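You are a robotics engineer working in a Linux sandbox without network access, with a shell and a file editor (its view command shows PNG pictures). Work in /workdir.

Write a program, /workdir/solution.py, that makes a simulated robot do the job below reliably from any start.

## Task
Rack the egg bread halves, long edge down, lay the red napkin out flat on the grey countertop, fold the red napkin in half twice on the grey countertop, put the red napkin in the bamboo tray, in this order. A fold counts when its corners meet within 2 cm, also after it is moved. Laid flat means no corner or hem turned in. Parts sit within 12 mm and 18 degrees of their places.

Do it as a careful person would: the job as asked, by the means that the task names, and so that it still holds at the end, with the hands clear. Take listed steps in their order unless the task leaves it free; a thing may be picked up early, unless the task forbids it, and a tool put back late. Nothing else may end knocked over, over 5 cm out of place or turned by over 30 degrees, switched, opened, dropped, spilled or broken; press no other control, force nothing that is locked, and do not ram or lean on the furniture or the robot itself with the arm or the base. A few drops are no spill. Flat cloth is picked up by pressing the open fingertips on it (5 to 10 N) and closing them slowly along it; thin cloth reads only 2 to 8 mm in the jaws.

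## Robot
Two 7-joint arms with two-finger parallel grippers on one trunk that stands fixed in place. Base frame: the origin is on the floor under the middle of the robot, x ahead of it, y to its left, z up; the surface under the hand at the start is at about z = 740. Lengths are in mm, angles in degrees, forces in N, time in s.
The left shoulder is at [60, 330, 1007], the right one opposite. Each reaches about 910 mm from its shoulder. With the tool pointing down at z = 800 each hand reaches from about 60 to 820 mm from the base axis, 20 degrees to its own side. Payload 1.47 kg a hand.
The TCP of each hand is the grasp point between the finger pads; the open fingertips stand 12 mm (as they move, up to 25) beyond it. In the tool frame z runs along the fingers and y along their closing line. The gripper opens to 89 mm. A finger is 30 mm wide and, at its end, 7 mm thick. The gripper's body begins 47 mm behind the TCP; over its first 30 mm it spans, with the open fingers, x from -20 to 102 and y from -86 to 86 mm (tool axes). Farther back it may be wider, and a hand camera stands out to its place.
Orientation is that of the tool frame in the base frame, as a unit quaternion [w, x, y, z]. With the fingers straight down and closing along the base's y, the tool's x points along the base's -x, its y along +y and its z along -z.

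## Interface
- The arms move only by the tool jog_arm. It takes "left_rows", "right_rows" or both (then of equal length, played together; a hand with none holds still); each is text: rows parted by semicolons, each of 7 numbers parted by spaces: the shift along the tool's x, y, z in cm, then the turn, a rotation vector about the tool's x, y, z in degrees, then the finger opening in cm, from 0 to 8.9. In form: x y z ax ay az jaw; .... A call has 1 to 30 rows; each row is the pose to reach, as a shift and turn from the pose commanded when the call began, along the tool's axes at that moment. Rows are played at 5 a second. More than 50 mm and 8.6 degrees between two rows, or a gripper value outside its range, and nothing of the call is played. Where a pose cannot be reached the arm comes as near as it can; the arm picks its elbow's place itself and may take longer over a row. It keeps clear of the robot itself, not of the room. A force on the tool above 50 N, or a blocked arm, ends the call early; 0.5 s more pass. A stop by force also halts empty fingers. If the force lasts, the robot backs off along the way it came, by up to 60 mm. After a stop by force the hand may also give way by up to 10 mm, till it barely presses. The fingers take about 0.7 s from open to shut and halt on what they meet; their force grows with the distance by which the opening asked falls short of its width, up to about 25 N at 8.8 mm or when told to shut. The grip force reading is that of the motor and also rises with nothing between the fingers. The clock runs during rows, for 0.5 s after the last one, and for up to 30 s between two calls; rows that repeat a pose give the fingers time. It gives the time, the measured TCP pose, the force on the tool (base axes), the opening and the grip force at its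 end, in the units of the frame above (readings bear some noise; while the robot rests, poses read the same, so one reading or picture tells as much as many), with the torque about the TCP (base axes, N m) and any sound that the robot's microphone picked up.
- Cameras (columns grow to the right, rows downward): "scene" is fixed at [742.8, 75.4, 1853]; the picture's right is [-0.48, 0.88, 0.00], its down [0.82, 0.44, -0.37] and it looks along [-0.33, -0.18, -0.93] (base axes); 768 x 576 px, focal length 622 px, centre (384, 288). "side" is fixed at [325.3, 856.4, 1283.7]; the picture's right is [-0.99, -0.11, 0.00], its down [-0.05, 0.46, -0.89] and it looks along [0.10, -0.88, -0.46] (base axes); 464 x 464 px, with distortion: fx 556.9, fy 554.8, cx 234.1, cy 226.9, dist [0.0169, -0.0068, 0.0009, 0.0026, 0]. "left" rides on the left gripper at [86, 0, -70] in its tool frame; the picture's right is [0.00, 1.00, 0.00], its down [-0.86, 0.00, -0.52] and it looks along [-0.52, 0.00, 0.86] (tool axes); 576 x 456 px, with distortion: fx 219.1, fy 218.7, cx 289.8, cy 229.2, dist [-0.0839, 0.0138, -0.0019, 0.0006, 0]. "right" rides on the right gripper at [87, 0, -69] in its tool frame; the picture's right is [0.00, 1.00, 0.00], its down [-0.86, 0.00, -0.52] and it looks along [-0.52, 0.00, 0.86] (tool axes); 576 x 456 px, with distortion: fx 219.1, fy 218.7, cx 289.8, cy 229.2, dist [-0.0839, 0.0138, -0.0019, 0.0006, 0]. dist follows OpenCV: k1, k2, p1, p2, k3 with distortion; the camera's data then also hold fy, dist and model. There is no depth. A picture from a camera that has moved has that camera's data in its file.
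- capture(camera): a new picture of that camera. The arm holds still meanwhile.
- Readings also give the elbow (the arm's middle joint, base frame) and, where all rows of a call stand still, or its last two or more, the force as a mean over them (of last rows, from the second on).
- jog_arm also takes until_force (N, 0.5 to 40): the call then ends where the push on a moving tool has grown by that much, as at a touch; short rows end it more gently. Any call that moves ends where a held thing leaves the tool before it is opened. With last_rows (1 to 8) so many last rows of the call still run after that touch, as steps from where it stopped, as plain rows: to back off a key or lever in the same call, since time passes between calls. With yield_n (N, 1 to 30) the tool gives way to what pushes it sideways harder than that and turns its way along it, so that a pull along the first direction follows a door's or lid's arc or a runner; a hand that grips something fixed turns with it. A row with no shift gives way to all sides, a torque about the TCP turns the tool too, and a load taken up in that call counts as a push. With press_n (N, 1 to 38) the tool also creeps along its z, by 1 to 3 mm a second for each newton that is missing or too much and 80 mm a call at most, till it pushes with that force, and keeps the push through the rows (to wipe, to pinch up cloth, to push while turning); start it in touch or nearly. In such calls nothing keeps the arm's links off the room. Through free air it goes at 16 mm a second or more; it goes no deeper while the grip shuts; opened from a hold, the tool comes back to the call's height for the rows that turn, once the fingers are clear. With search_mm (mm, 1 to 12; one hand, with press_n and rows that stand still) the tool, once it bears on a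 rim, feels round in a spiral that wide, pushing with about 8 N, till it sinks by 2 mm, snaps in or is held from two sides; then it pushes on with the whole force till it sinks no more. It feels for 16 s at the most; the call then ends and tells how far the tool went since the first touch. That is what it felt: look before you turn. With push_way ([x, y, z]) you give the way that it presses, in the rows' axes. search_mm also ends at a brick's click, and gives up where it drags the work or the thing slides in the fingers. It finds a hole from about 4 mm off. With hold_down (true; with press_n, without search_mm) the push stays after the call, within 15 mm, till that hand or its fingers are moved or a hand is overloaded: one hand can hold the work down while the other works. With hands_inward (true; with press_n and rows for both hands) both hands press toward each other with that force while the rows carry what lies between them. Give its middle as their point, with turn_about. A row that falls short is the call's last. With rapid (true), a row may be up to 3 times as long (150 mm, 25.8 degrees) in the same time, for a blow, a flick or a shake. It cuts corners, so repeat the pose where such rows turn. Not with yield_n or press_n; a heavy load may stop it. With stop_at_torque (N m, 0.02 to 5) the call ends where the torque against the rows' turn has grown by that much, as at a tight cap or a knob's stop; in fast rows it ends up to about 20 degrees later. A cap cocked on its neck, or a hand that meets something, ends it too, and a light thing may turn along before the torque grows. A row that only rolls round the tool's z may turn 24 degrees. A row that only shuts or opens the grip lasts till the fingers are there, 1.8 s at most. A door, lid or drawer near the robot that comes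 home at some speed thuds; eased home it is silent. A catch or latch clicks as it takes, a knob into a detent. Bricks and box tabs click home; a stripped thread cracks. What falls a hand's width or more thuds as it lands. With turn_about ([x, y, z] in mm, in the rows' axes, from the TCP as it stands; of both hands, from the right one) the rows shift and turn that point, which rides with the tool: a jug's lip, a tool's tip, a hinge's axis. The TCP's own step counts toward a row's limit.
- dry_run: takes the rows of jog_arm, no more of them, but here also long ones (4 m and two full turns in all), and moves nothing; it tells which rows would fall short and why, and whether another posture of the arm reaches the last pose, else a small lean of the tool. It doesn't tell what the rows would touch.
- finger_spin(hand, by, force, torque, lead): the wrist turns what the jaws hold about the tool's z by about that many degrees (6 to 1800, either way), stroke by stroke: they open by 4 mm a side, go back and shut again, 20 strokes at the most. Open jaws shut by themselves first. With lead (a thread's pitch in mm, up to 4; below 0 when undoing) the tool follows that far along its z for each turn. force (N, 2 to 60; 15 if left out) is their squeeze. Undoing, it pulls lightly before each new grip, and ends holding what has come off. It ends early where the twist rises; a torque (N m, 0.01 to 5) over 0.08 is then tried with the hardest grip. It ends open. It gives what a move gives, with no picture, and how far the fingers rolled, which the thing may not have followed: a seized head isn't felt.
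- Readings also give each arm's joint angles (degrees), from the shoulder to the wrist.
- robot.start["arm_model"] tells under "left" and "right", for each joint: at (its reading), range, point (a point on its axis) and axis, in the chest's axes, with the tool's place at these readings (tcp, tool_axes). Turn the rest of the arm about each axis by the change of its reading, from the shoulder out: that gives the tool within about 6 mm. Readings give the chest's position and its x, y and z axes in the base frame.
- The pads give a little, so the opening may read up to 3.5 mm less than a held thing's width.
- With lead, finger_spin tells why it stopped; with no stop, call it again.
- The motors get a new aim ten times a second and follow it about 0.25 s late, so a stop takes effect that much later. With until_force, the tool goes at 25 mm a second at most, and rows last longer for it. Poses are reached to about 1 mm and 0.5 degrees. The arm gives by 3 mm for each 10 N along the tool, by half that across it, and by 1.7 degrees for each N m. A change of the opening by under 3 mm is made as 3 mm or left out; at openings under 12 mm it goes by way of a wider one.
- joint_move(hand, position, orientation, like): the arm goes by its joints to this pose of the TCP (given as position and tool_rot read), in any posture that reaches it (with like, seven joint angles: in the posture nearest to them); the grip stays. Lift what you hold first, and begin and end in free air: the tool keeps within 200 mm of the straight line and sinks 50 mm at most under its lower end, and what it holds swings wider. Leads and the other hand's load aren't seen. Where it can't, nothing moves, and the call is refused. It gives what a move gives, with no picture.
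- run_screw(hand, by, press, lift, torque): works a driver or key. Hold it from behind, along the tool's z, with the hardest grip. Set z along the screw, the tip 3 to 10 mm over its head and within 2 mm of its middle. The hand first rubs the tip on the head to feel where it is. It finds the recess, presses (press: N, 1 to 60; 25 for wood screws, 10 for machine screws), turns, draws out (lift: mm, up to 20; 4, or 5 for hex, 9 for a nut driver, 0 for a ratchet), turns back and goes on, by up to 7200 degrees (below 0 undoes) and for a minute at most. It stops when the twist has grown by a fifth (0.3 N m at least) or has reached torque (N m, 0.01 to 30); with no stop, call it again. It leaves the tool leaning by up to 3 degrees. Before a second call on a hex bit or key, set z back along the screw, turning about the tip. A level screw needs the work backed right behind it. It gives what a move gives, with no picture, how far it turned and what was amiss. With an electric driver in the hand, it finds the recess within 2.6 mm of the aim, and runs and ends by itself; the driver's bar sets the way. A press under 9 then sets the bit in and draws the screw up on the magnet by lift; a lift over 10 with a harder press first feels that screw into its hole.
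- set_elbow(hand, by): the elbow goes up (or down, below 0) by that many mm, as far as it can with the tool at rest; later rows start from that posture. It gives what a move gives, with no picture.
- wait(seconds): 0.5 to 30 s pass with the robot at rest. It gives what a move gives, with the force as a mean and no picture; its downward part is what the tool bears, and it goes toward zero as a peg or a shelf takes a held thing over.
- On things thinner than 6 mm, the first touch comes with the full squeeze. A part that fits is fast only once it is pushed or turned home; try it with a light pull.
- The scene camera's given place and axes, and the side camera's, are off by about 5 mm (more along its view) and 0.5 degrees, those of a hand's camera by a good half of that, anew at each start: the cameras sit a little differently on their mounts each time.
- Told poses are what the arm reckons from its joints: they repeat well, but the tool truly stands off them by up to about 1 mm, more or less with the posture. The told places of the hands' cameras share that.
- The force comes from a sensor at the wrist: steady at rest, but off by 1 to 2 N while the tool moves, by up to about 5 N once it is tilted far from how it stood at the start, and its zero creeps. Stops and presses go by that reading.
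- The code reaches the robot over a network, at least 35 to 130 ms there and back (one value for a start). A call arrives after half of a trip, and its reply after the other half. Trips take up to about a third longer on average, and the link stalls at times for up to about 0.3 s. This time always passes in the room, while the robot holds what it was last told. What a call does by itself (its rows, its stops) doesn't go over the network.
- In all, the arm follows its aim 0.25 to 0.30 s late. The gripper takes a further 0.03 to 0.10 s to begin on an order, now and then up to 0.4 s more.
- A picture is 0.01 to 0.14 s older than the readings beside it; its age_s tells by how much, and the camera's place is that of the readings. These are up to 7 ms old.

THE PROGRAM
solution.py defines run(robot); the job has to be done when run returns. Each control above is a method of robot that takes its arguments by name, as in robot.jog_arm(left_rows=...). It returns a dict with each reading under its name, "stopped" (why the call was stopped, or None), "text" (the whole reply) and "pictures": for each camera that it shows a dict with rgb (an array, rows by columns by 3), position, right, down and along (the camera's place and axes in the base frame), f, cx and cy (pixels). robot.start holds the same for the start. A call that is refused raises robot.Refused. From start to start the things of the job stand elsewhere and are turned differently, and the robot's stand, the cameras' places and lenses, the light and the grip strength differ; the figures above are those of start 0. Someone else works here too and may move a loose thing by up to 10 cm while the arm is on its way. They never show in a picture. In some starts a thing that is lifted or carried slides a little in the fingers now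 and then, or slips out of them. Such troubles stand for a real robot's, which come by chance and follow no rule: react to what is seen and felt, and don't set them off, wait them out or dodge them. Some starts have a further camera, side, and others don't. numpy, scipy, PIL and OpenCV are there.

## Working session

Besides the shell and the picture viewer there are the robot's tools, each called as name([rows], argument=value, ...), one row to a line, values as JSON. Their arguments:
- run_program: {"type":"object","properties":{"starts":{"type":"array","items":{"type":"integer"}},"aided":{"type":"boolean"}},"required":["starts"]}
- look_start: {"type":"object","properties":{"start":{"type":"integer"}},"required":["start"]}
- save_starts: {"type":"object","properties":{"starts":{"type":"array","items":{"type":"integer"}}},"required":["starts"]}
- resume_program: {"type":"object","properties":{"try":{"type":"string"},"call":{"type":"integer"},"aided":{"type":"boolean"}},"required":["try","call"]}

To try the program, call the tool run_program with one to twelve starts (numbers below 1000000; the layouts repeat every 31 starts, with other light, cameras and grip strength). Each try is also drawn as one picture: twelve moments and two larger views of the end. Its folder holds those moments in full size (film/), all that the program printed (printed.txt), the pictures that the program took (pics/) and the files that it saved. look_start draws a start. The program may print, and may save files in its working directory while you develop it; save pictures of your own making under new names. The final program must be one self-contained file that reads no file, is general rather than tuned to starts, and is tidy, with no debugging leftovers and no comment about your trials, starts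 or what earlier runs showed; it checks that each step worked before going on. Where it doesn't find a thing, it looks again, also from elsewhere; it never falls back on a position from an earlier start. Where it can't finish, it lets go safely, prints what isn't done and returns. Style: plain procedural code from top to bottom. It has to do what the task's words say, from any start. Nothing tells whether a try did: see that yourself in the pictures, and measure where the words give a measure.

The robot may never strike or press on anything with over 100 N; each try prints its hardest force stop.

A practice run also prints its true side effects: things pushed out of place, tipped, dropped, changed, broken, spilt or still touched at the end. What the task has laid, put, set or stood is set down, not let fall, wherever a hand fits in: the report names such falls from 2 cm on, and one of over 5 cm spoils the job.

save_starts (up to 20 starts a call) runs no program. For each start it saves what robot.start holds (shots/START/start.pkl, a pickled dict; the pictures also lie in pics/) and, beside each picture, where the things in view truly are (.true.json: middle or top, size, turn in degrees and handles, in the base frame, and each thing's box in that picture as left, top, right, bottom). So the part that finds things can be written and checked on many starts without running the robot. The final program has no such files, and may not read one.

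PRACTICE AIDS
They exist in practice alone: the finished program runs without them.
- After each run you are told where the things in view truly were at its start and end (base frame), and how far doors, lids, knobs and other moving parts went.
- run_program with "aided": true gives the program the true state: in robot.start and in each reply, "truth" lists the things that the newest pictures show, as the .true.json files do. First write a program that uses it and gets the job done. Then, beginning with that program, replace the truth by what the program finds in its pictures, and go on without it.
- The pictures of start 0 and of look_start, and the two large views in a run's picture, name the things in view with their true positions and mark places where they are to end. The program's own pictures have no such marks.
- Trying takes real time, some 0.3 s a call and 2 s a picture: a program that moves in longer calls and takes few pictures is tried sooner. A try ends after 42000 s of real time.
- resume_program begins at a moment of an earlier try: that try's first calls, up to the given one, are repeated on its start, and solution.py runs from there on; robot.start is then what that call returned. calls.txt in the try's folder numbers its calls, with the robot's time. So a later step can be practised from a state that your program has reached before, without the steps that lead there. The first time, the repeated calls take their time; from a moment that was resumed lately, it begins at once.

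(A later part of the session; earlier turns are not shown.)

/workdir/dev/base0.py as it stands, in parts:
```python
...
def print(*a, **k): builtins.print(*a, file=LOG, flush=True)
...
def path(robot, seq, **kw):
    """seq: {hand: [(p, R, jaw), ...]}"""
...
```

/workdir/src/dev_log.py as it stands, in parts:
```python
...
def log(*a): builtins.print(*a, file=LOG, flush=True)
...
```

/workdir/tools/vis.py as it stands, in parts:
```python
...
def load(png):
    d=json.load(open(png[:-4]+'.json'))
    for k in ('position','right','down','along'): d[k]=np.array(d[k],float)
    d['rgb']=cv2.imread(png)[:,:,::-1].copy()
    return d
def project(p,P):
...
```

```bash
cd /workdir; cat src/dev_log.py; cat dev/lib1.py; cat dev/lib2.py; cat dev/e16.py
```

```text
# ---------------------------------------------------------------- DEV
import os, time, traceback, builtins
START = int(os.getcwd().split('start')[-1].split('_')[0])
LOG = open('log.txt', 'a'); T0 = time.time(); TRUTH = {}
def log(*a): builtins.print(*a, file=LOG, flush=True)
def say(*a): builtins.print(*a); log('##', *a)
class Spy:
    def __init__(s, r): s.r = r; s.Refused = r.Refused; s.start = r.start; s.n = 0; s.truth(r.start)
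    def truth(s, r):
        T = r.get('truth') or []
        for t in T: TRUTH[t['name']] = t
        B = [t for t in T if 'bread' in t['name']]
        if B: TRUTH['breads'] = B
        return T
    def __getattr__(s, name):
        def f(**kw):
            try: r = getattr(s.r, name)(**kw)
            except s.Refused as e: log('REFUSED', name, str(e)[:200]); raise
            s.n += 1; T = s.truth(r)
            who = [f.name for f in traceback.extract_stack()[:-1] if f.name not in ('play', 'move', 'dwell', 'f', 'run', '<module>', '<dictcomp>', '<listcomp>', '_run_code', '_run_module_as_main')][-1]
            ex = {k: v for k, v in kw.items() if not k.endswith('_rows') and k not in ('position', 'orientation', 'like')}
            line = f"{s.n} {time.time()-T0:.0f}s t={r.get('time')} {who} {name[:3]} {' '.join(f'{k}={v}' for k, v in ex.items())}"
            if name != 'capture':
                for h in HANDS:
                    if (h + '_rows' in kw or kw.get('hand') == h) and h + '_position' in r:
                        w, x, y, z = r[h + '_tool_rot']; yw, ln = yaw_and_lean(Rotation.from_quat([x, y, z, w]).as_matrix())
                        line += f" |{h[0]} {np.round(r[h+'_position']).astype(int).tolist()} y{yw:.0f} l{ln[0]:.0f},{ln[1]:.0f} F{np.round(r[h+'_force'],1).tolist()} j{r[h+'_opening']}/{r[h+'_grasp_force']} q7={r[h+'_joint angles'][6]:.0f}".replace(', ', ',')
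            elif any(t['name'] == 'red napkin' for t in T): line += f" nap {nap()} {TRUTH['red napkin']['lies_open']}"
            if r.get('stopped'): line += ' STOP ' + r['stopped'][:90]
            if 'sound' in r.get('text', '') : line += ' SOUND ' + r['text'][r['text'].index('sound'):][:60]
            log(line)
            return r
        return f
def nap(): return str(np.array(TRUTH['red napkin']['own_corners']).astype(int).tolist()).replace(', ', ',')
def ncorners(): return np.array(TRUTH['red napkin']['own_corners'], float)
def spread():
    C = ncorners(); return round(max(np.linalg.norm(a - b) for a in C for b in C))
def run(robot):
    robot = Spy(robot); note(robot.start)
    if 'arm_model' not in now: now['arm_model'] = {'left': {'point': [[60, 330, 0]]}, 'right': {'point': [[60, -330, 0]]}}
    if 'left_position' not in now: note(robot.wait(seconds=0.5))
    for h in HANDS: jaws[h] = 0 if opening(h) < 9 else min(88, opening(h))
    try: main(robot)
    except Exception as e: say('EXC', repr(e)[:100], [(f.name, f.lineno) for f in traceback.extract_tb(e.__traceback__)][-4:])
def cap(robot, c): return robot.capture(camera=c)['pictures'][c]
def pinch(robot, spots, width, press=7, floor=TABLE, over=25, to=0):
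    z = floor + tip_length(width)
    move(robot, {h: [at(p, z + over, a, (0, 0), width)] for h, (p, a) in spots.items()})
    move(robot, {h: [at(p, z + 4, a, (0, 0))] for h, (p, a) in spots.items()}, step=30)
    dwell(robot, spots, 3, press_n=press)
    ws = np.linspace(width, to, int((width - to) / 5) + 1)[1:]
    rows = [[0, 0, tip_length(width) - tip_length(v), 0, 0, 1.0 * (k % 2), v] for k, v in enumerate(ws)]
    play(robot, {h: rows for h in spots}, press_n=press)
    if to: return
    a = [(opening(h), now[h + '_grasp_force']) for h in spots]
    play(robot, {h: [[0, 0, -z, 0, 0, 0, 0] for z in (1.5, 3, 4, 4, 4)] for h in spots}); squeeze(robot, spots)
    return [(*b, opening(h), now[h + '_grasp_force']) for b, h in zip(a, spots)]
def squeeze(robot, hands):
    weak = [h for h in hands if now[h + '_grasp_force'] < 12]
    if weak: play(robot, {h: [[0, 0, 0, 0, 0, 0, v] for v in (3.3, 0, 0)] for h in weak})
def stretch(robot, most):
    d = (position('left') - position('right'))[:2]; gap = length(d); d /= gap
    move(robot, {'left': at(position('left')[:2] + d * (most - gap))}, step=3, until_force=2.5)
    dwell(robot, HANDS, 2)
    pull = (force('right') - force('left'))[:2] @ d / 2
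    gap = length((position('left') - position('right'))[:2])
    return gap - max(0, pull - 1) * 1.0, pull

def reach(h, xy, z, yaw=KEEP, lean=(0, 0), jaw=KEEP):
    lean = np.array(lean, float); toward = -unit(outward(h, xy))
    for t in range(0, 50, 2):
        if slack(h, [*xy, z], lean + toward * t) >= 12: break
    return at(xy, z, yaw, lean + toward * t, jaw)
def flat0(robot):
    repose(robot, 'right', [560, -200, 900], 0); repose(robot, 'left', [480, 120, 900], 40)
    dep, w = 20, 40
    A = np.array([501, 114]) + (dep + 2) * np.array([.79, -.61]) + 13 * np.array([-.5, -.87])
    B = np.array([588, -142]) + dep * np.array([.21, .98]) + 13 * np.array([-.97, .26])
    a = pinch(robot, {'left': (A, 52), 'right': (B, -13)}, w, over=50)
    for h, p, y in (('left', A, 52), ('right', B, -13)):
        if opening(h) < 1: say('retry'); pinch(robot, {h: (p, y)}, w)
    yc = 105
    move(robot, {'left': at((400, yc + 115), 1100, 0), 'right': at((400, yc - 125), 1100, 0)}, step=35)
    g, pull = stretch(robot, 320)
    pts = [(240, 1100), (300, 1060), (380, 1035), (655, 778), (680, 768)]
    move(robot, {h: [at((pts[0][0], yc + s * g / 2), pts[0][1])] for h, s in zip(HANDS, (1, -1))}, step=30, hold=1)
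    move(robot, {h: [at((x, yc + s * g / 2), z) for x, z in pts[1:]] for h, s in zip(HANDS, (1, -1))}, step=30)
    move(robot, {h: [at((680, yc + s * (g / 2 + 18 * t / 4)), jaw=45 * t / 4) for t in (1, 2, 3, 4)] + [at(z=830)] for h, s in zip(HANDS, (1, -1))})
    move(robot, {'left': at((540, yc + 150), 850, 90, jaw=40), 'right': at((540, yc - 150), 850, -90, jaw=40)})
    cap(robot, 'left'); cap(robot, 'right')
    if TRUTH['red napkin']['lies_open'] < 0.88: raise Trouble('not flat')
def lay2(robot, end, phi, d, gap, yaws, run=260, top=945):
    """two hands, line direction phi (right to left), laid down along d so that the crease ends at end"""
    u = unit(phi); sg = {'left': 1, 'right': -1}
    W = lambda h, s, z, t: reach(h, end + d * s + u * sg[h] * gap / 2, z, yaws[h], d * t)
    move(robot, {h: W(h, -run, top, 0) for h in HANDS}, step=25, turn=5, hold=1)
    cap(robot, 'side')
    move(robot, {h: [W(h, s, z, t) for s, z, t in [(-run + 45, top - 40, 0), (-run + 110, top - 60, 5), (-25, 776, 25), (0, 772, 25)]] for h in HANDS}, step=22)
    cap(robot, 'side')
    move(robot, {h: [at(z=774, jaw=18)] for h in HANDS}, hold=2)
    move(robot, {h: [W(h, 30, 820, 25)] for h in HANDS}, step=20)
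def fold1(robot, phi=90, expose=0):
    C = ncorners()[:, :2]
    v = unit(heading(C[1] - C[0]) - 90); A = C[1] + v * 164.5 + [expose / 2, -15]; B = C[0] + v * 163.5 + [expose / 2, 15]
    A[1] = (C[1, 1] + C[2, 1]) / 2 - 14; B[1] = (C[0, 1] + C[3, 1]) / 2 + 12
    pinch(robot, {'left': (A, 90), 'right': (B, -90)}, 40)
    move(robot, {h: at(z=900) for h in HANDS}, step=25)
    end = np.array([400, 100.]) if phi == 90 else np.array([420, 30.])
    lay2(robot, end, phi, unit(phi + 90), length(A - B), {'left': phi, 'right': phi - 180})
def follow(robot, h, pts, end, d, side=(0, 0), **kw):
    return move(robot, {h: [reach(h, end + d * s, z, lean=d * t + side) for s, z, t in pts]}, step=22, **kw)
def follow(robot, h, pts, end, d, side=(0, 0), **kw):
    return move(robot, {h: [reach(h, end + d * s, z, lean=d * t + side) for s, z, t in pts]}, step=22, **kw)
def pinchl(robot, spots, press=7, over=25):
    """spots: hand -> (xy, yaw, width, lean)"""
    Z = {h: TABLE + tip_length(w) * math.cos(math.radians(length(l))) + 12 * math.sin(math.radians(length(l))) for h, (p, a, w, l) in spots.items()}
    move(robot, {h: [at(p, Z[h] + over, a, l, w)] for h, (p, a, w, l) in spots.items()})
    move(robot, {h: [at(p, Z[h] + 4, a, l)] for h, (p, a, w, l) in spots.items()}, step=30)
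    dwell(robot, spots, 3, press_n=press)
    n = int(max(s[2] for s in spots.values()) / 5)
    play(robot, {h: [[0, 0, tip_length(s[2]) - tip_length(v), 0, 0, 1.0 * (k % 2), v] for k, v in enumerate(np.linspace(s[2], 0, n + 1)[1:])] for h, s in spots.items()}, press_n=press)
    play(robot, {h: [[0, 0, -z, 0, 0, 0, 0] for z in (1.5, 3, 4, 4, 4)] for h in spots}); squeeze(robot, spots)
    return [opening(h) for h in spots]
def lay2x(robot, end, d, gap, run=260, top=945, apart=8):
    """left hand near, right hand far; laid down along d (+-y)"""
    u = np.array([1., 0]); sg = {'left': -1, 'right': 1}; yaws = {'left': -180, 'right': 0}
    W = lambda h, s, z, t: at(end + d * s + u * sg[h] * gap / 2, z, KEEP, d * t + u * sg[h] * apart)
    move(robot, {h: W(h, -run, top, 0) for h in HANDS}, step=22, turn=5, hold=1)
    cap(robot, 'side'); cap(robot, 'right'); info = nap()
    move(robot, {h: [W(h, s, z, t) for s, z, t in [(-run + 45, top - 40, 0), (-run + 110, top - 60, 5), (-25, 780, 22), (0, 775, 22)]] for h in HANDS}, step=22)
    cap(robot, 'side')
    move(robot, {h: [at(z=777, jaw=22)] for h in HANDS}, hold=2)
    move(robot, {h: [W(h, 30, 825, 22)] for h in HANDS}, step=20)
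    return info

def clamp(robot, h, p, yaw, w, hover, lean=(0, 0), over=60):
    c = math.cos(math.radians(length(lean))); z = TABLE + hover + 15 * math.sin(math.radians(length(lean)))
    move(robot, {h: [at(p, z + over + 20, yaw, lean, w)]})
    move(robot, {h: [at(p, z + tip_length(w) * c)]}, step=25, hold=1)
    cap(robot, h)
    play(robot, {h: [[0, 0, tip_length(w) - tip_length(v), 0, 0, 1.0 * (k % 2), v] for k, v in enumerate(list(np.linspace(w, 0, int(w / 5))[1:]) + [0, 0, 0])]})
    squeeze(robot, [h])
    return [opening(h), now[h + '_grasp_force']]
def pinchr(robot, spots, **kw):
    a = pinchl(robot, spots, **kw)
    for h in spots:
        if opening(h) < 1: a += pinchl(robot, {h: spots[h]}, **kw)
    return a

def edge(robot, spots, press=6):
    """spots: hand -> (edge point, inward unit, yaw, inside, outside, lean)"""
    go = {}
    for h, (p, u, a, din, dout, l) in spots.items():
        w = din + dout; go[h] = (p + u * (din - w / 2), a, w, TABLE + 3 + tip_length(w) + 12 * math.sin(math.radians(length(l))), l)
    move(robot, {h: [at(p, z + 30, a, l, w)] for h, (p, a, w, z, l) in go.items()})
    move(robot, {h: [at(p, z + 4)] for h, (p, a, w, z, l) in go.items()}, step=30)
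    dwell(robot, spots, 3, press_n=press)
    rows = {}
    for h, (p, u, a, din, dout, l) in spots.items():
        w = din + dout; sg = np.sign(axes_of(h)[:2, 1] @ u)
        rows[h] = [[0, sg * (w - max(v, 5)) / 2, tip_length(w) - tip_length(v), 0, 0, 0, v] for v in np.linspace(w, 0, 11)[1:]]
    play(robot, rows, press_n=press)
    a = [opening(h) for h in spots]
    play(robot, {h: [[0, 0, -z, 0, 0, 0, 0] for z in (1.5, 3, 4, 4, 4)] for h in spots}); squeeze(robot, spots)
    return a + [opening(h) for h in spots]
def lay1(robot, R, end, d, top=930):
    move(robot, {R: [at(z=860), reach(R, end - 260 * d, top, lean=(0, 0))]}, step=22, hold=2)
    cap(robot, 'side'); cap(robot, R); info = nap()
    follow(robot, R, [(-215, top - 40, 0), (-130, top - 62, 0), (-25, 785, 22), (0, 777, 22)], end, d)
    cap(robot, 'side')
    dwell(robot, [R], 2, jaw=26)
    move(robot, {R: reach(R, end + 45 * d, 820, lean=here(R)[4:6])}, step=15)
    return info
def main(robot):
    k = START // 31 % 12; R = 'right'; L = 'left'
    flat0(robot); info = ''; a = None
    fold1(robot, 90, 0)
    move(robot, {L: at((420, 300), 900, lean=(0, 0)), R: at((470, 100), 900, 0, (0, 0), 84)})
    cap(robot, R); C = ncorners(); xb = C[:, 0].mean(); x0 = xb - 164
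    phi = heading(C[1] + C[2] - C[0] - C[3]) - 90; u = unit(phi); M = C[:, :2].mean(0) - u * 164; y0 = M[1]
    say('fold1', nap())
    Z = np.zeros(2); d = np.array([0, -1. if k % 2 else 1.])
    repose(robot, L, [x0 - 20, y0 + 60, 900], -150)
    wm, zm, lean, drag = [(50, 800, 15, 35), (44, 790, 15, 35), (50, 795, 20, 25)][k // 2 % 3]
    two = k >= 6; s = 120 if two else 88
    move(robot, {R: at((xb + 30, y0), 850, 0, (8, 0)), L: at((x0, y0), 850, -180, (0, 0))})
    a = pinchr(robot, {L: (M + u * 17, phi - 180, wm, Z)})
    move(robot, {L: at(position(L)[:2] - u * drag, zm, lean=-u * lean), R: at((x0 + 150, y0), 850)}, step=10, hold=1)
    cap(robot, 'side'); cap(robot, R); C = ncorners()[:, :2]; info = nap()
    G = position(L)[:2]; phi = heading(C.mean(0) - G); u = unit(phi)
    a += clamp(robot, R, G + u * (s - 12), phi, 44, 6, u * (4 if two else 10), over=50)
    cap(robot, R); cap(robot, 'side'); info += nap()
    end = np.array([x0 + 50, -50 if d[1] < 0 else 190])
    if two:
        gap = length(position(L) - position(R)); drop = math.degrees(math.asin((position(L)[2] - position(R)[2]) / gap))
        ln = {L: -lean - drop * .6, R: 4 - drop * .6}; sg = {L: -1, R: 1}; dz = {L: gap * math.sin(math.radians(drop * .4)), R: 0}; gap *= math.cos(math.radians(drop * .4))
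        yw = {L: -180, R: 0}; X = np.array([1., 0]); mid = (position(L) + position(R))[:2] / 2
        move(robot, {h: at(mid + u * sg[h] * gap / 2, 860 + dz[h], lean=u * ln[h]) for h in HANDS}, step=20)
        W = lambda h, s, z, t: at(end + d * s + X * sg[h] * gap / 2, z + dz[h] * (z - 770) / 160, yw[h], d * t + X * ln[h])
        move(robot, {h: W(h, -260, 930, 0) for h in HANDS}, step=22, turn=5, hold=1)
        cap(robot, 'side'); cap(robot, R); info += nap()
        move(robot, {h: [W(h, s, z, t) for s, z, t in [(-215, 890, 0), (-130, 868, 0), (-25, 785, 20), (0, 778, 20)]] for h in HANDS}, step=22)
        cap(robot, 'side'); dwell(robot, HANDS, 2, jaw=26)
        move(robot, {h: W(h, 45, 825, 20) for h in HANDS}, step=15)
        move(robot, {L: at((300, 300), 950, -90, (0, 0))}); repose(robot, L, [130, 560, 950], 40)
    else:
        dwell(robot, [L], 2, jaw=26)
        move(robot, {L: [at(position(L)[:2] - [45, 0], zm + 35), at((330, 100), 900, lean=(0, 0))]}, step=25)
        repose(robot, L, [130, 560, 950], 40)
        move(robot, {R: at(z=800, yaw=0, lean=(0, 0))}, step=15)
        info += lay1(robot, R, end, d)
    cap(robot, 'side'); c = np.array(TRUTH['red napkin']['centre'][:2])
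    move(robot, {R: reach(R, c + [10, 0], 900, 0, (0, 0), 84)})
    cap(robot, R)
    say('FOLD2', k, a, info, 'spread', spread(), nap())
    if spread() > 40: return
    Q = np.array(TRUTH['red napkin']['corners'])[:, :2]; K = ncorners()[:, :2].mean(0)
    M = max(Q, key=lambda q: length(q - K)); E = max(Q, key=lambda q: q @ d + q[0]); al = unit(heading(E - M)); nr = unit(heading(al) - 90 * d[1]); go = d
    din = (12, 15, 18)[k % 3]
    a = edge(robot, {R: ((M + E) / 2, nr, heading(al), din, 14, Z)})
    cap(robot, R); info = nap(); P = position(R)[:2]
    move(robot, {R: [at(P + go * 10, 812), at(P + go * 60, 812)]}, step=15); cap(robot, 'side'); info += nap()
    move(robot, {R: [at(P + go * 85, 774)]}, step=15)
    dwell(robot, [R], 2, jaw=26)
    move(robot, {R: [at(P + go * 100, 820)]}, step=15)
    c = np.array(TRUTH['red napkin']['centre'][:2]) + go * 30
    move(robot, {R: reach(R, c + [10, 0], 900, 0, (0, 0), 84)}); cap(robot, R)
    say('MOVED', din, a, 'spread', spread(), nap(), TRUTH['red napkin']['top_z'])
```

```bash
cd /workdir; cat tools/vis.py; cat tools/crop.py; cat tools/mont.py; cat tools/p.sh; head -c 3500 /tmp/summ.txt
```

```text
import cv2, json, numpy as np, glob, os, sys
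def load(png):
    d=json.load(open(png[:-4]+'.json'))
    for k in ('position','right','down','along'): d[k]=np.array(d[k],float)
    d['rgb']=cv2.imread(png)[:,:,::-1].copy()
    return d
def project(p,P):
    P=np.asarray(P,float)-p['position']
    z=P@p['along']; zz=np.maximum(z,1e-3); x=P@p['right']/zz; y=P@p['down']/zz
    r2=x*x+y*y
    if p.get('dist') is not None:
        k1,k2,p1,p2,k3=p['dist']; g=1+k1*r2+k2*r2*r2+k3*r2**3
        x,y=x*g+2*p1*x*y+p2*(r2+2*x*x), y*g+p1*(r2+2*y*y)+2*p2*x*y
    u=p['cx']+p['f']*x; v=p['cy']+p.get('fy',p['f'])*y
    bad=(z<1)|(r2>4)
    return np.stack([np.where(bad,-1e4,u),np.where(bad,-1e4,v)],-1)
def top(p,c,half=250,z=741,s=2):
    """image: up=+x, left=+y"""
    g=np.arange(-half,half,1/s)
    X,Y=np.meshgrid(c[0]-g,c[1]-g,indexing='ij')
    uv=project(p,np.stack([X,Y,np.full_like(X,z)],-1)).astype(np.float32)
    return cv2.remap(p['rgb'],uv[...,0],uv[...,1],cv2.INTER_CUBIC)
def topgrid(p,c,half=250,z=741,s=2,pts=()):
    im=top(p,c,half,z,s)[:,:,::-1].copy()
    for v in range(-1500,1500,50):
        r=int((half+c[0]-v)*s); q=int((half+c[1]-v)*s)
        if 0<r<im.shape[0]: cv2.line(im,(0,r),(8,r),(255,255,0),1); cv2.putText(im,str(v),(10,r+4),0,0.4,(255,255,0),1)
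        if 0<q<im.shape[1]: cv2.line(im,(q,im.shape[0]-8),(q,im.shape[0]),(255,255,0),1); cv2.putText(im,str(v),(q-14,im.shape[0]-10),0,0.4,(255,255,0),1)
    for k,P in enumerate(pts):
        a=(int((half+c[1]-P[1])*s),int((half+c[0]-P[0])*s)); cv2.circle(im,a,4,(0,255,0),1); cv2.putText(im,str(k),(a[0]+5,a[1]-5),0,0.5,(0,255,0),1)
    return im
def grid(ims,cols):
    h=max(i.shape[0] for i in ims);w=max(i.shape[1] for i in ims)
    M=np.zeros(((len(ims)+cols-1)//cols*h,cols*w,3),np.uint8)
    for k,i in enumerate(ims): M[k//cols*h:k//cols*h+i.shape[0],k%cols*w:k%cols*w+i.shape[1]]=i
    return M
import sys; sys.path.insert(0,'/workdir/tools')
from vis import *
def crop(f,P,half,size=300):
    p=load(f); u=project(p,np.array(P,float)); d=(np.array(P)-p['position'])@p['along']; r=half*p['f']/d
    M=np.array([[size/2/r,0,size/2-u[0]*size/2/r],[0,size/2/r,size/2-u[1]*size/2/r]])
    return cv2.warpAffine(p['rgb'][:,:,::-1],M,(size,size),flags=cv2.INTER_CUBIC)
def pics(run,cam): return [f for f in sorted(glob.glob(f'/workdir/runs/{run}/pics/*{cam}.png')) if '/000_' not in f]
def fing(f,size=300): return cv2.resize(cv2.imread(f)[80:380,140:440],(size,size))
def save(ims,cols): cv2.imwrite('/workdir/view/a.png',grid(ims,cols))
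import cv2,sys,numpy as np
def mont(files,cols,scale,out,labels=None):
    ims=[cv2.imread(f) for f in files]
    h=max(i.shape[0] for i in ims);w=max(i.shape[1] for i in ims)
    h=int(h*scale);w=int(w*scale)
    rows=(len(ims)+cols-1)//cols
    M=np.zeros((rows*h,cols*w,3),np.uint8)
    for k,i in enumerate(ims):
        i=cv2.resize(i,None,fx=scale,fy=scale,interpolation=cv2.INTER_AREA if scale<1 else cv2.INTER_CUBIC)[:h,:w]
        cv2.putText(i,labels[k] if labels else files[k].split('/')[-1],(4,16),0,0.5,(255,0,255),1)
        M[k//cols*h:k//cols*h+i.shape[0],k%cols*w:k%cols*w+i.shape[1]]=i
    cv2.imwrite(out,M)
if __name__=='__main__':
    mont(sys.argv[4:],int(sys.argv[2]),float(sys.argv[3]),sys.argv[1])
#!/bin/bash
# compact view of printed
sed -E "s/ q \[.*//; s/stopped=None//; s/pics=\[[^]]*\]//; s/\.0([],])/\1/g; s/'//g; s/ +/ /g" /workdir/runs/$1*/log.txt | awk '!( /centre/ && $0==last ) {print} /centre/ {last=$0}' | grep -v "cap " | cut -c1-170
== 0 ['scene', 'right', 'left', 'side'] [389.6, 37.4, 1078.2] [474.9, -417.9, 1033.4] [0.0, -0.0, 1006.9] [ 742.8   75.4 1853. ]
    toast rack [685.0, -398.0, 761.0] [112.0, 128.0, 42.0] -78.0   
    egg bread half [324.0, -199.0, 748.0] [93.0, 49.0, 17.0] 51.0   
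    egg bread half [438.0, -300.0, 748.0] [93.0, 49.0, 17.0] 13.0   
    egg bread half [690.0, -153.0, 748.0] [93.0, 49.0, 17.0] -110.0   
    egg bread half [582.0, -242.0, 748.0] [93.0, 49.0, 17.0] -88.0   
    red napkin [486.0, -54.0, 755.0] None None 0.37 796.0 [[443.0, -83.0, 741.0], [381.0, -41.0, 755.0], [501.0, 114.0, 741.0], [588.0, -142.0, 741.0]]
    grey countertop [548.0, 153.0, 740.0] [1473.0, 680.0] 90.0   
    napkin tray [336.0, -463.0, 745.0] [210.0, 210.0] -91.0   
    bamboo tray [336.0, -463.0, 755.0] [220.0, 220.0, 30.0] -91.0   
== 1 ['scene', 'right', 'left', 'side'] [453.3, 93.7, 988.8] [461.5, -268.5, 1005.2] [-0.1, -0.1, 1007.0] [ 556.6  394.8 1868.9]
    toast rack [621.0, -436.0, 761.0] [112.0, 128.0, 42.0] 73.0   
    egg bread half [324.0, -228.0, 748.0] [93.0, 49.0, 17.0] 98.0   
    egg bread half [421.0, -214.0, 748.0] [93.0, 49.0, 17.0] -92.0   
    egg bread half [563.0, -163.0, 748.0] [93.0, 49.0, 17.0] -90.0   
    egg bread half [652.0, -291.0, 748.0] [93.0, 49.0, 17.0] -59.0   
    red napkin [562.0, 29.0, 755.0] None None 0.32 797.0 [[536.0, -14.0, 741.0], [471.0, -16.0, 756.0], [493.0, 132.0, 741.0], [649.0, 20.0, 741.0]]
    grey countertop [598.0, 203.0, 740.0] [1473.0, 680.0] 90.0   
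    napkin tray [400.0, -410.0, 745.0] [210.0, 210.0] -90.0   
    bamboo tray [400.0, -410.0, 755.0] [220.0, 220.0, 30.0] -90.0   
== 2 ['scene', 'right', 'left', 'side'] [391.0, 27.2, 1059.6] [425.2, -322.5, 1016.2] [-0.0, 0.1, 1006.9] [ 458.1   84.3 1904.1]
    toast rack [723.0, -414.0, 761.0] [112.0, 128.0, 42.0] 27.0   
    egg bread half [360.0, -208.0, 748.0] [93.0, 49.0, 17.0] 59.0   
    egg bread half [456.0, -247.0, 748.0] [93.0, 49.0, 17.0] 84.0   
    egg bread half [708.0, -230.0, 748.0] [93.0, 49.0, 17.0] -76.0   
    egg bread half [554.0, -209.0, 748.0] [93.0, 49.0, 17.0] 19.0   
    red napkin [571.0, -47.0, 754.0] None None 0.36 794.0 [[523.0, -76.0, 740.0], [475.0, -7.0, 741.0], [631.0, 27.0, 747.0], [643.0, -168.0, 741.0]]
    grey countertop [648.0, 153.0, 740.0] [1473.0, 680.0] 90.0   
    napkin tray [496.0, -434.0, 745.0] [210.0, 210.0] -86.0   
    bamboo tray [496.0, -434.0, 755.0] [220.0, 220.0, 30.0] -86.0   
== 3 ['scene', 'right', 'left', 'side'] [385.0, 71.8, 1059.4] [420.7, -256.6, 1015.3] [-0.1, -0.1, 1007.1] [ 567.9  -89.5 1938.8]
    toast rack [643.0, -430.0, 761.0] [112.0, 128.0, 42.0] 127.0   
    egg bread half [313.0, -189.0, 748.0] [93.0, 49.0, 17.0] -99.0   
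    egg bread half [408.0, -180.0, 748.0] [93.0, 49.0, 17.0] -85.0   
    egg bread half [528.0, -209.0, 748.0] [93.0, 49.0, 17.0] -68.0   
    egg bread half [773.0, -177.0, 748.0] [93.0, 49.0, 17.0] -26.0   
    red napkin [534.0, -13.0, 755.0] None None 0.3 794.0 [[507.0, -57.0, 741.0], [440.0, -12.0, 755.0], [468.0, 53.0, 741.0], [662.0, -64.0, 741.0]]
    grey countertop [598.0, 203.0, 740.0] [1473.0, 680.0] 90.0   
    napkin tray [420.0, -406.0, 745.0] [210.0, 210.0] -88.0   
    bamboo tray [420.0, -406.0, 755.0] [220.0, 220.0, 30.0] -88.0   
== 4 ['scene', 'right', 'left', 'side'] [388.5, 49.1, 1057.7] [479.5, -318.1, 1026.8] [-0.0, 0.1, 1006.9] [ 564.7 -384.1 1875.7]
    toast rack [690.0, -427.0, 761.0] [112.0, 128.0, 42.0] -7.0   
    egg br
```

View /workdir/start0/pics/000_scene.png

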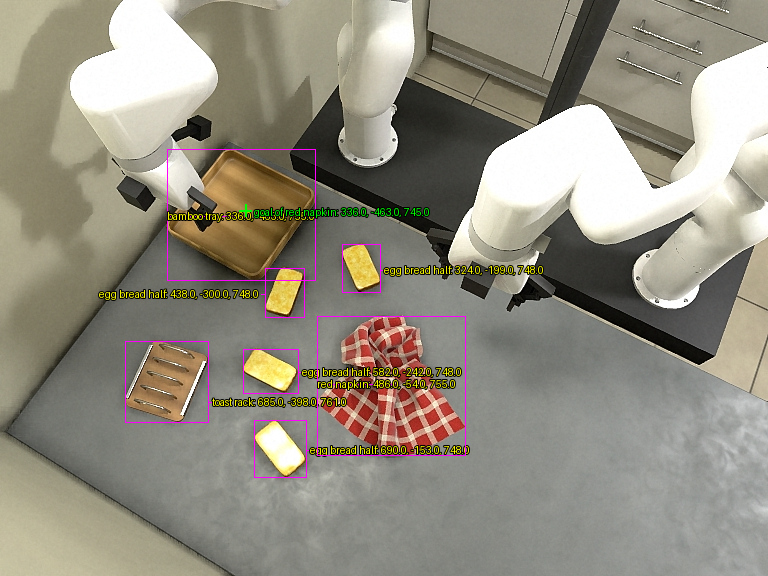

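View /workdir/start0/pics/000_right.png

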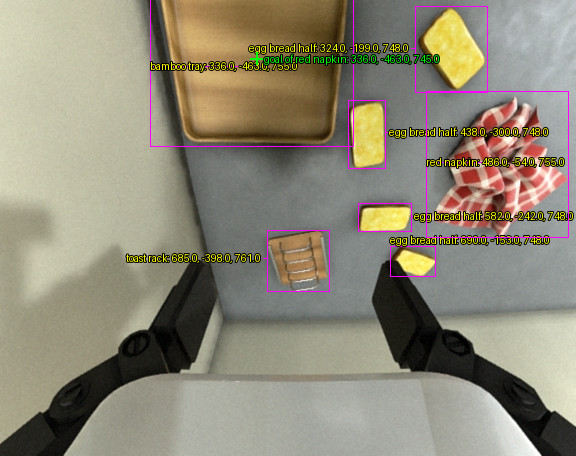

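```bash
cd /workdir; cat shots/0/pics/000_right.true.json | python3 -c "
import json,sys
d=json.load(sys.stdin)
for t in (d if isinstance(d,list) else d.get('things',d)): print(str(t)[:700])
" ; python3 - <<'E'
import pickle,json,glob
for n in range(31):
    T=json.load(open(f'/workdir/shots/{n}/pics/000_scene.true.json'))
    T=T if isinstance(T,list) else T.get('things')
    s=f'{n}:'
    for t in T:
        c=t.get('centre') or t.get('top') or t.get('middle')
        nm=t['name']
        if nm=='napkin tray': continue
        k={'toast rack':'R','egg bread half':'b','red napkin':'N','grey countertop':'C','bamboo tray':'T'}[nm]
        s+=f" {k}{int(c[0])},{int(c[1])}"+(f"@{int(t.get('yaw_deg',t.get('yaw',0)) or 0)}" if k in 'RT' else '')
    print(s)
E
```

```text
{'name': 'toast rack', 'centre': [685.0, -398.0, 761.0], 'size': [112.0, 128.0, 42.0], 'yaw': -78.0, 'tilt': 0, 'foot_top_z': [740.0, 782.0], 'box': [267, 230, 329, 291]}
{'name': 'egg bread half', 'centre': [324.0, -199.0, 748.0], 'size': [93.0, 49.0, 17.0], 'yaw': 51.0, 'tilt': 0, 'foot_top_z': [740.0, 757.0], 'box': [415, 6, 487, 92]}
{'name': 'egg bread half', 'centre': [438.0, -300.0, 748.0], 'size': [93.0, 49.0, 17.0], 'yaw': 13.0, 'tilt': 0, 'foot_top_z': [740.0, 757.0], 'box': [348, 100, 385, 168]}
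{'name': 'egg bread half', 'centre': [690.0, -153.0, 748.0], 'size': [93.0, 49.0, 17.0], 'yaw': -110.0, 'tilt': 0, 'foot_top_z': [740.0, 757.0], 'box': [390, 246, 435, 276]}
{'name': 'egg bread half', 'centre': [582.0, -242.0, 748.0], 'size': [93.0, 49.0, 17.0], 'yaw': -88.0, 'tilt': 0, 'foot_top_z': [740.0, 757.0], 'box': [358, 203, 411, 231]}
{'name': 'red napkin', 'centre': [486.0, -54.0, 755.0], 'corners': [[373.0, -81.0, 750.0], [588.0, -142.0, 741.0], [616.0, 6.0, 763.0], [501.0, 114.0, 741.0]], 'top_z': 796.0, 'own_corners': [[443.0, -83.0, 741.0], [381.0, -41.0, 755.0], [501.0, 114.0, 741.0], [588.0, -142.0, 741.0]], 'lies_open': 0.37, 'box': [426, 91, 568, 237]}
{'name': 'grey countertop', 'top': [548.0, 153.0, 740.0], 'size': [1473.0, 680.0], 'yaw': 90.0}
{'name': 'napkin tray', 'top': [336.0, -463.0, 745.0], 'size': [210.0, 210.0], 'yaw': -91.0}
{'name': 'bamboo tray', 'centre': [336.0, -463.0, 755.0], 'size': [220.0, 220.0, 30.0], 'yaw': -91.0, 'tilt': 0, 'foot_top_z': [740.0, 770.0], 'box': [150, -11, 353, 146]}
0: R685,-398@-78 b324,-199 b438,-300 b690,-153 b582,-242 N486,-54 C548,153 T336,-463@-91
1: R621,-436@73 b324,-228 b421,-214 b563,-163 b652,-291 N562,29 C598,203 T400,-410@-90
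2: R723,-414@27 b360,-208 b456,-247 b708,-230 b554,-209 N571,-47 C648,153 T496,-434@-86
3: R643,-430@127 b313,-189 b408,-180 b528,-209 b773,-177 N534,-13 C598,203 T420,-406@-88
4: R690,-427@-7 b413,-158 b326,-59 b700,-228 b559,-235 N524,42 C598,203 T438,-414@-89
5: R616,-468@153 b291,-273 b304,-159 b506,-291 b687,-311 N478,-71 C548,153 T369,-458@-91
6: R694,-312@120 b295,-9 b312,-163 b406,-141 b604,-139 N477,77 C548,253 T329,-362@-88
7: R823,-426@41 b359,-239 b472,-265 b754,-176 b576,-264 N531,-44 C648,153 T458,-453@-90
8: R612,-381@-178 b331,-206 b459,-200 b738,-155 b580,-207 N557,8 C598,203 T397,-398@-94
9: R775,-483@168 b372,-147 b723,-257 b598,-224 b480,-208 N540,-10 C648,153 T433,-420@-88
10: R804,-589@140 b385,-418 b464,-395 b544,-447 b775,-396 N585,-252 C648,-47 T450,-660@-90
11: R762,-439@-61 b372,-214 b464,-220 b567,-245 b775,-256 N613,-35 C648,153 T460,-450@-93
12: R734,-372@111 b384,-220 b747,-176 b497,-233 b607,-203 N485,8 C598,203 T400,-410@-90
13: R694,-342@89 b282,-254 b378,-211 b453,-248 b648,-216 N507,-27 C548,153 T366,-444@-92
14: R720,-510@109 b408,-196 b471,-319 b556,-340 b776,-282 N622,-168 C648,53 T466,-557@-95
15: R563,-347@134 b286,-10 b347,-178 b449,-172 b575,-142 N455,64 C548,253 T350,-360@-90
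16: R684,-419@-52 b257,-259 b353,-220 b436,-233 b647,-223 N443,1 C548,153 T340,-452@-84
17: R612,-385@117 b322,-188 b431,-190 b504,-210 b714,-204 N514,26 C598,203 T400,-410@-90
18: R774,-316@-95 b304,-139 b382,-172 b501,-163 b595,-198 N551,-5 C598,203 T404,-402@-83
19: R599,-431@-153 b251,-266 b349,-204 b433,-234 b557,-280 N489,-30 C548,153 T353,-460@-88
20: R785,-358@85 b404,-177 b662,-407 b720,-227 b583,-195 N584,16 C698,203 T500,-410@-90
21: R621,-379@-117 b260,-158 b352,-172 b514,-160 b704,-153 N438,35 C548,202 T352,-400@-96
22: R589,-378@175 b259,-130 b364,-222 b480,-227 b707,-123 N482,64 C548,202 T337,-406@-91
23: R661,-321@133 b320,-57 b827,-33 b484,-130 b705,-37 N534,72 C598,253 T424,-347@-95
24: R726,-446@88 b380,-102 b442,-220 b540,-225 b770,-208 N584,-50 C648,153 T451,-418@-80
25: R585,-844@97 b271,-542 b351,-627 b762,-501 b536,-639 N470,-406 C548,-248 T328,-866@-91
26: R719,-312@-152 b371,-98 b471,-135 b550,-115 b792,-101 N541,57 C648,253 T494,-348@-90
27: R844,-498@134 b445,-182 b498,-299 b596,-243 b756,-283 N619,-68 C698,103 T516,-516@-89
28: R693,-360@96 b287,-148 b386,-265 b456,-265 b558,-253 N535,-55 C548,153 T363,-463@-93
29: R740,-370@-101 b432,-150 b524,-170 b623,-180 b868,-89 N600,34 C698,203 T501,-405@-88
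30: R656,-513@-163 b542,-268 b379,-277 b762,-348 b771,-153 N567,18 C648,153 T438,-467@-90
```

```bash
cd /workdir; python3 tools/mont.py view/a.png 4 0.5 $(for n in 1 2 5 7 10 13 16 20 25 27 29 33; do echo shots/$n/pics/000_scene.png; done); python3 tools/mont.py view/b.png 4 0.66 $(for n in 1 2 5 7 10 13 16 20 25 27 29 33; do echo shots/$n/pics/000_right.png; done)
python3 - <<'E'
import json,math
for n in range(31):
    T=json.load(open(f'/workdir/shots/{n}/pics/000_scene.true.json'))
    T=T if isinstance(T,list) else T.get('things')
    s=''
    for t in T:
        if t['name'] in('egg bread half','toast rack'):
            c=t['centre']; d=math.hypot(c[0]-60,c[1]+330); a=math.degrees(math.atan2(c[1]+330,c[0]-60))
            if d>690: s+=f" {t['name'][0]}{d:.0f}/{abs((t['yaw']-a+90)%180-90):.0f}"
    if s: print(n,s,end=' |')
E
```

```text
3  e729/38 |7  t769/48 e711/44 |8  e700/38 |9  t731/0 |10  t788/21 e718/86 |11  t710/52 e719/52 |12  e704/17 |14  e718/54 |18  t714/84 |20  t726/87 |23  e822/74 e708/16 |24  e720/74 |25  t735/39 e723/32 |26  e767/19 |27  t802/34 e698/48 |29  e843/48 |30  e702/68 e733/67 |
```

View /workdir/view/a.png

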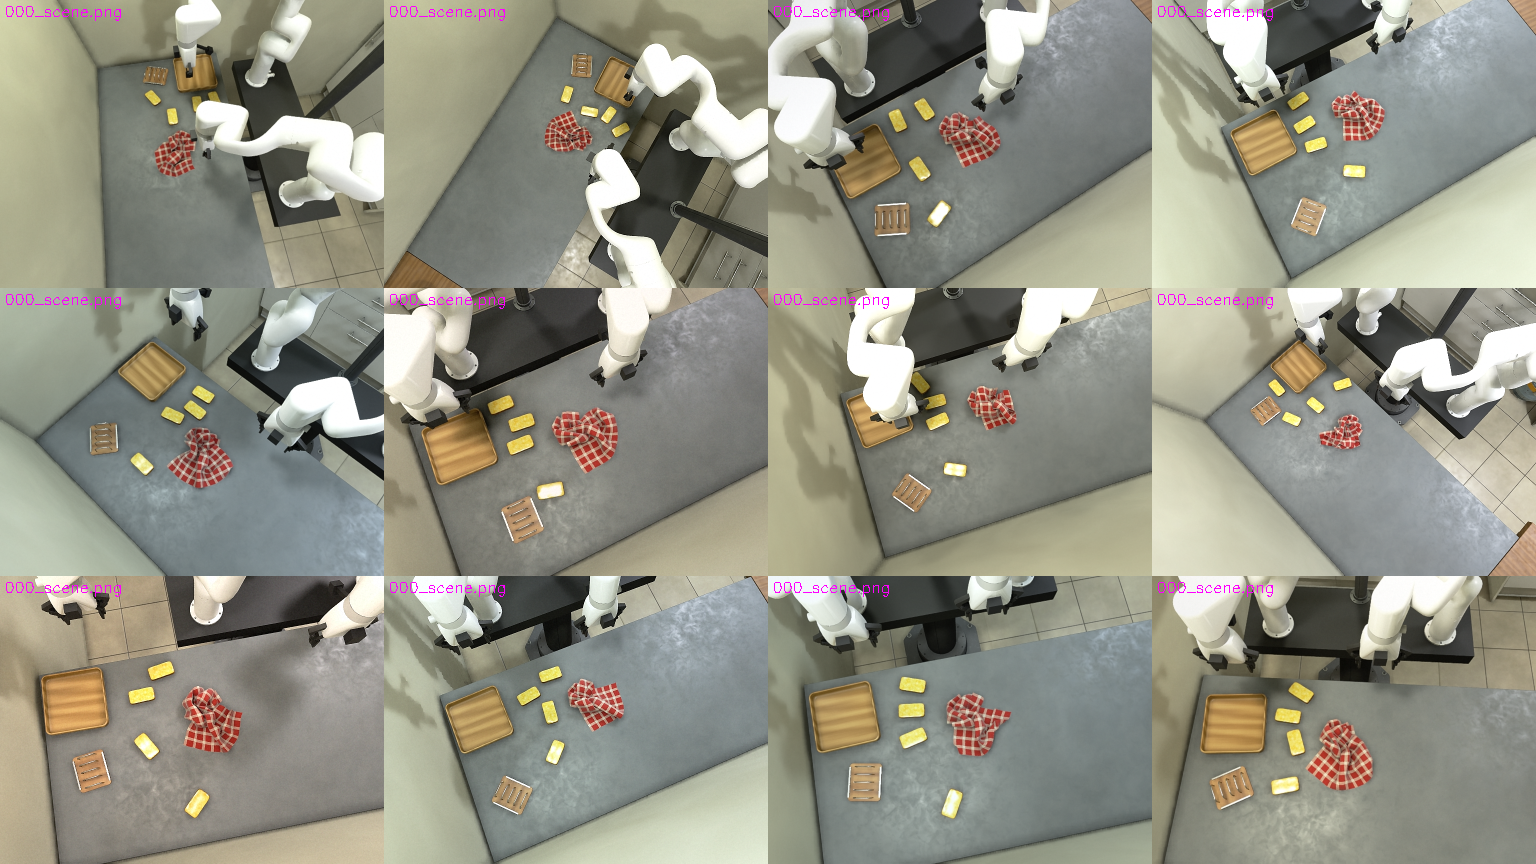

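View /workdir/view/b.png

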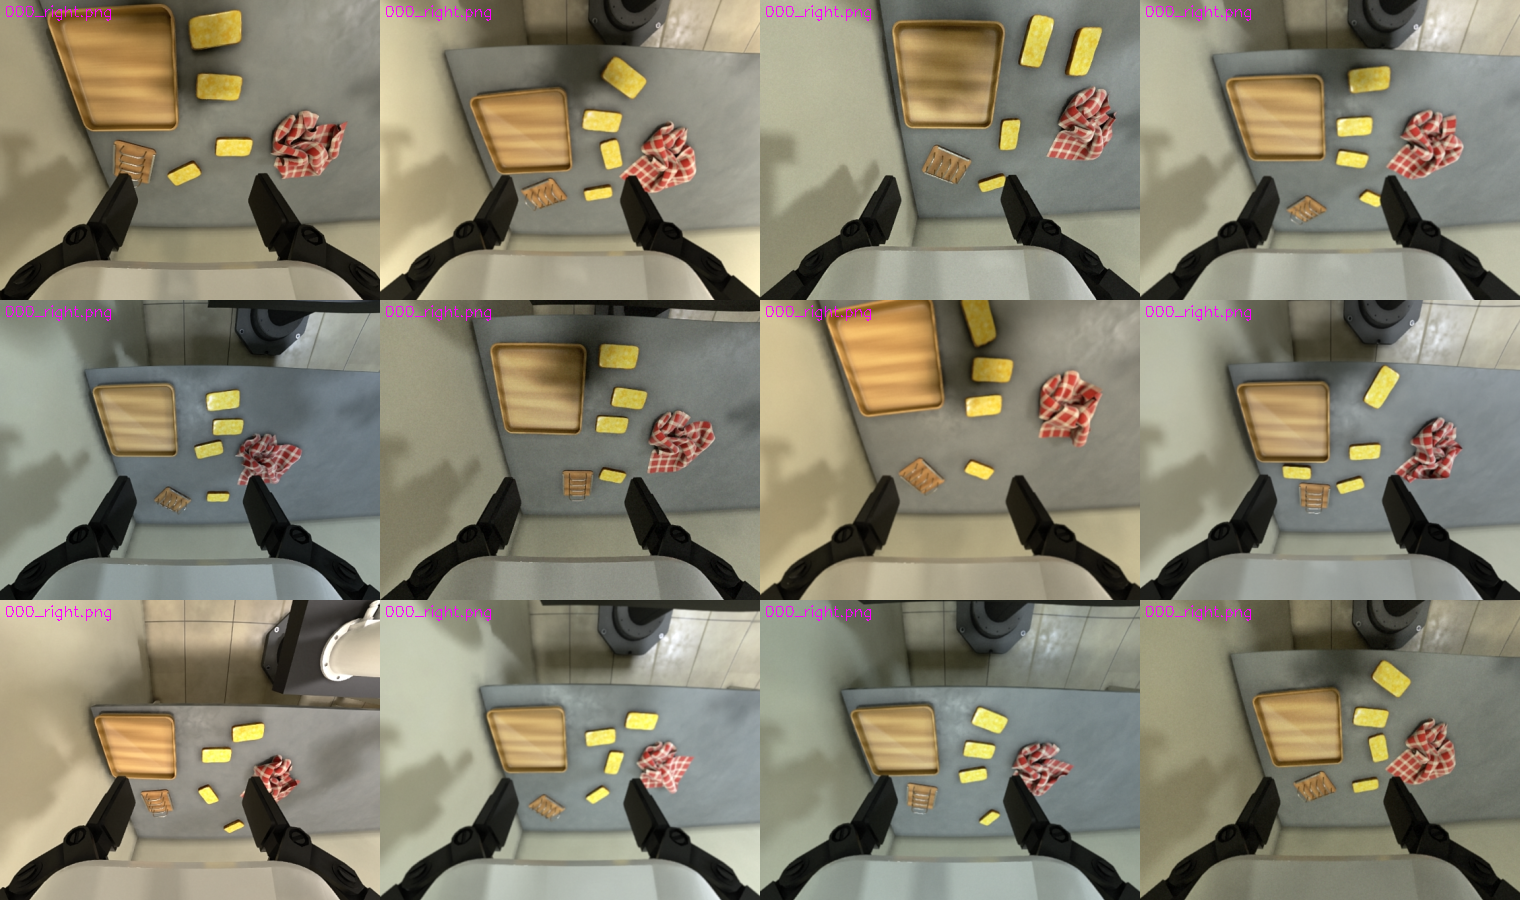

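```bash
cd /workdir; cat > tools/colstat.py <<'E'
import sys; sys.path.insert(0,'tools')
from vis import *
import collections, math
S=collections.defaultdict(list)
def samp(p,P):
    uv=project(p,P); h,w=p['rgb'].shape[:2]
    ok=(uv[:,0]>2)&(uv[:,0]<w-3)&(uv[:,1]>2)&(uv[:,1]<(260 if w==576 else h-3))
    return p['rgb'][uv[ok,1].round().astype(int),uv[ok,0].round().astype(int)].astype(float)+1
def rect(c,yaw,a,b,z,n=12):
    u=np.array([math.cos(math.radians(yaw)),math.sin(math.radians(yaw)),0]); v=np.array([-u[1],u[0],0])
    return np.array([np.array([c[0],c[1],z])+u*i+v*j for i in np.linspace(-a,a,n) for j in np.linspace(-b,b,n)])
ch=lambda c: np.stack([np.log(c[:,0]/c[:,1]),np.log(c[:,1]/c[:,2]),np.log(c.max(1))],1)
for n in range(40):
  T=json.load(open(f'shots/{n}/pics/000_scene.true.json')); T=T if isinstance(T,list) else T['things']
  for cam in ('right',):
    p=load(f'shots/{n}/pics/000_{cam}.png')
    C=[t for t in T if t['name']=='grey countertop'][0]['top']
    g=ch(samp(p,rect([C[0],C[1]-400],0,320,320,740,40))); g0=np.median(g,0)
    k=np.abs(g[:,:2]-g0[:2]).sum(1)<0.15
    S['cast'].append(g0[None]); S['counter'].append(g[k]-g0)
    S['wall'].append(ch(samp(p,rect([C[0],C[1]-850],0,200,60,740)))-g0)
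    for t in T:
        if t['name']=='egg bread half': S['bread'].append(ch(samp(p,rect(t['centre'],t['yaw'],36,16,757)))-g0)
        if t['name']=='toast rack': S['rack'].append(ch(samp(p,rect(t['centre'],t['yaw'],45,55,746)))-g0)
        if t['name']=='bamboo tray': S['tray'].append(ch(samp(p,rect(t['centre'],t['yaw'],85,85,746)))-g0)
        if t['name']=='red napkin':
            g=ch(samp(p,rect(t['centre'],0,50,50,765,30)))-g0
            S['red'].append(g[g[:,0]>0.7]); S['white'].append(g[g[:,0]<0.2])
for k,v in S.items():
    v=np.concatenate(v); print(k,len(v),*[np.percentile(v[:,i],[2,10,50,90,98]).round(2).tolist() for i in range(3)])
E
python3 tools/colstat.py
```

```text
cast 40 [-0.11, -0.06, 0.01, 0.07, 0.09] [-0.01, 0.02, 0.09, 0.14, 0.16] [4.76, 4.8, 4.91, 5.0, 5.06]
counter 18100 [-0.09, -0.07, -0.02, 0.0, 0.05] [-0.08, -0.06, -0.03, 0.0, 0.06] [-0.74, -0.34, -0.06, 0.07, 0.21]
wall 3411 [-0.04, -0.03, 0.03, 0.05, 0.06] [0.05, 0.06, 0.09, 0.12, 0.15] [-0.14, -0.06, 0.18, 0.3, 0.34]
rack 1512 [0.1, 0.18, 0.27, 0.3, 0.33] [0.1, 0.24, 0.36, 0.43, 0.6] [-0.33, -0.09, 0.13, 0.28, 0.35]
bread 16864 [-0.02, 0.01, 0.07, 0.13, 0.16] [0.34, 0.53, 0.72, 0.92, 1.08] [0.06, 0.32, 0.54, 0.62, 0.67]
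red 7976 [0.71, 0.75, 0.97, 1.46, 1.95] [-0.02, 0.02, 0.11, 0.32, 0.82] [-1.71, -0.95, -0.03, 0.28, 0.37]
white 4830 [-0.01, 0.06, 0.15, 0.19, 0.2] [-0.06, -0.02, 0.03, 0.07, 0.1] [-0.4, -0.03, 0.38, 0.53, 0.6]
tray 5623 [0.1, 0.13, 0.21, 0.25, 0.27] [0.22, 0.27, 0.36, 0.48, 0.65] [-0.28, -0.03, 0.3, 0.44, 0.48]
```

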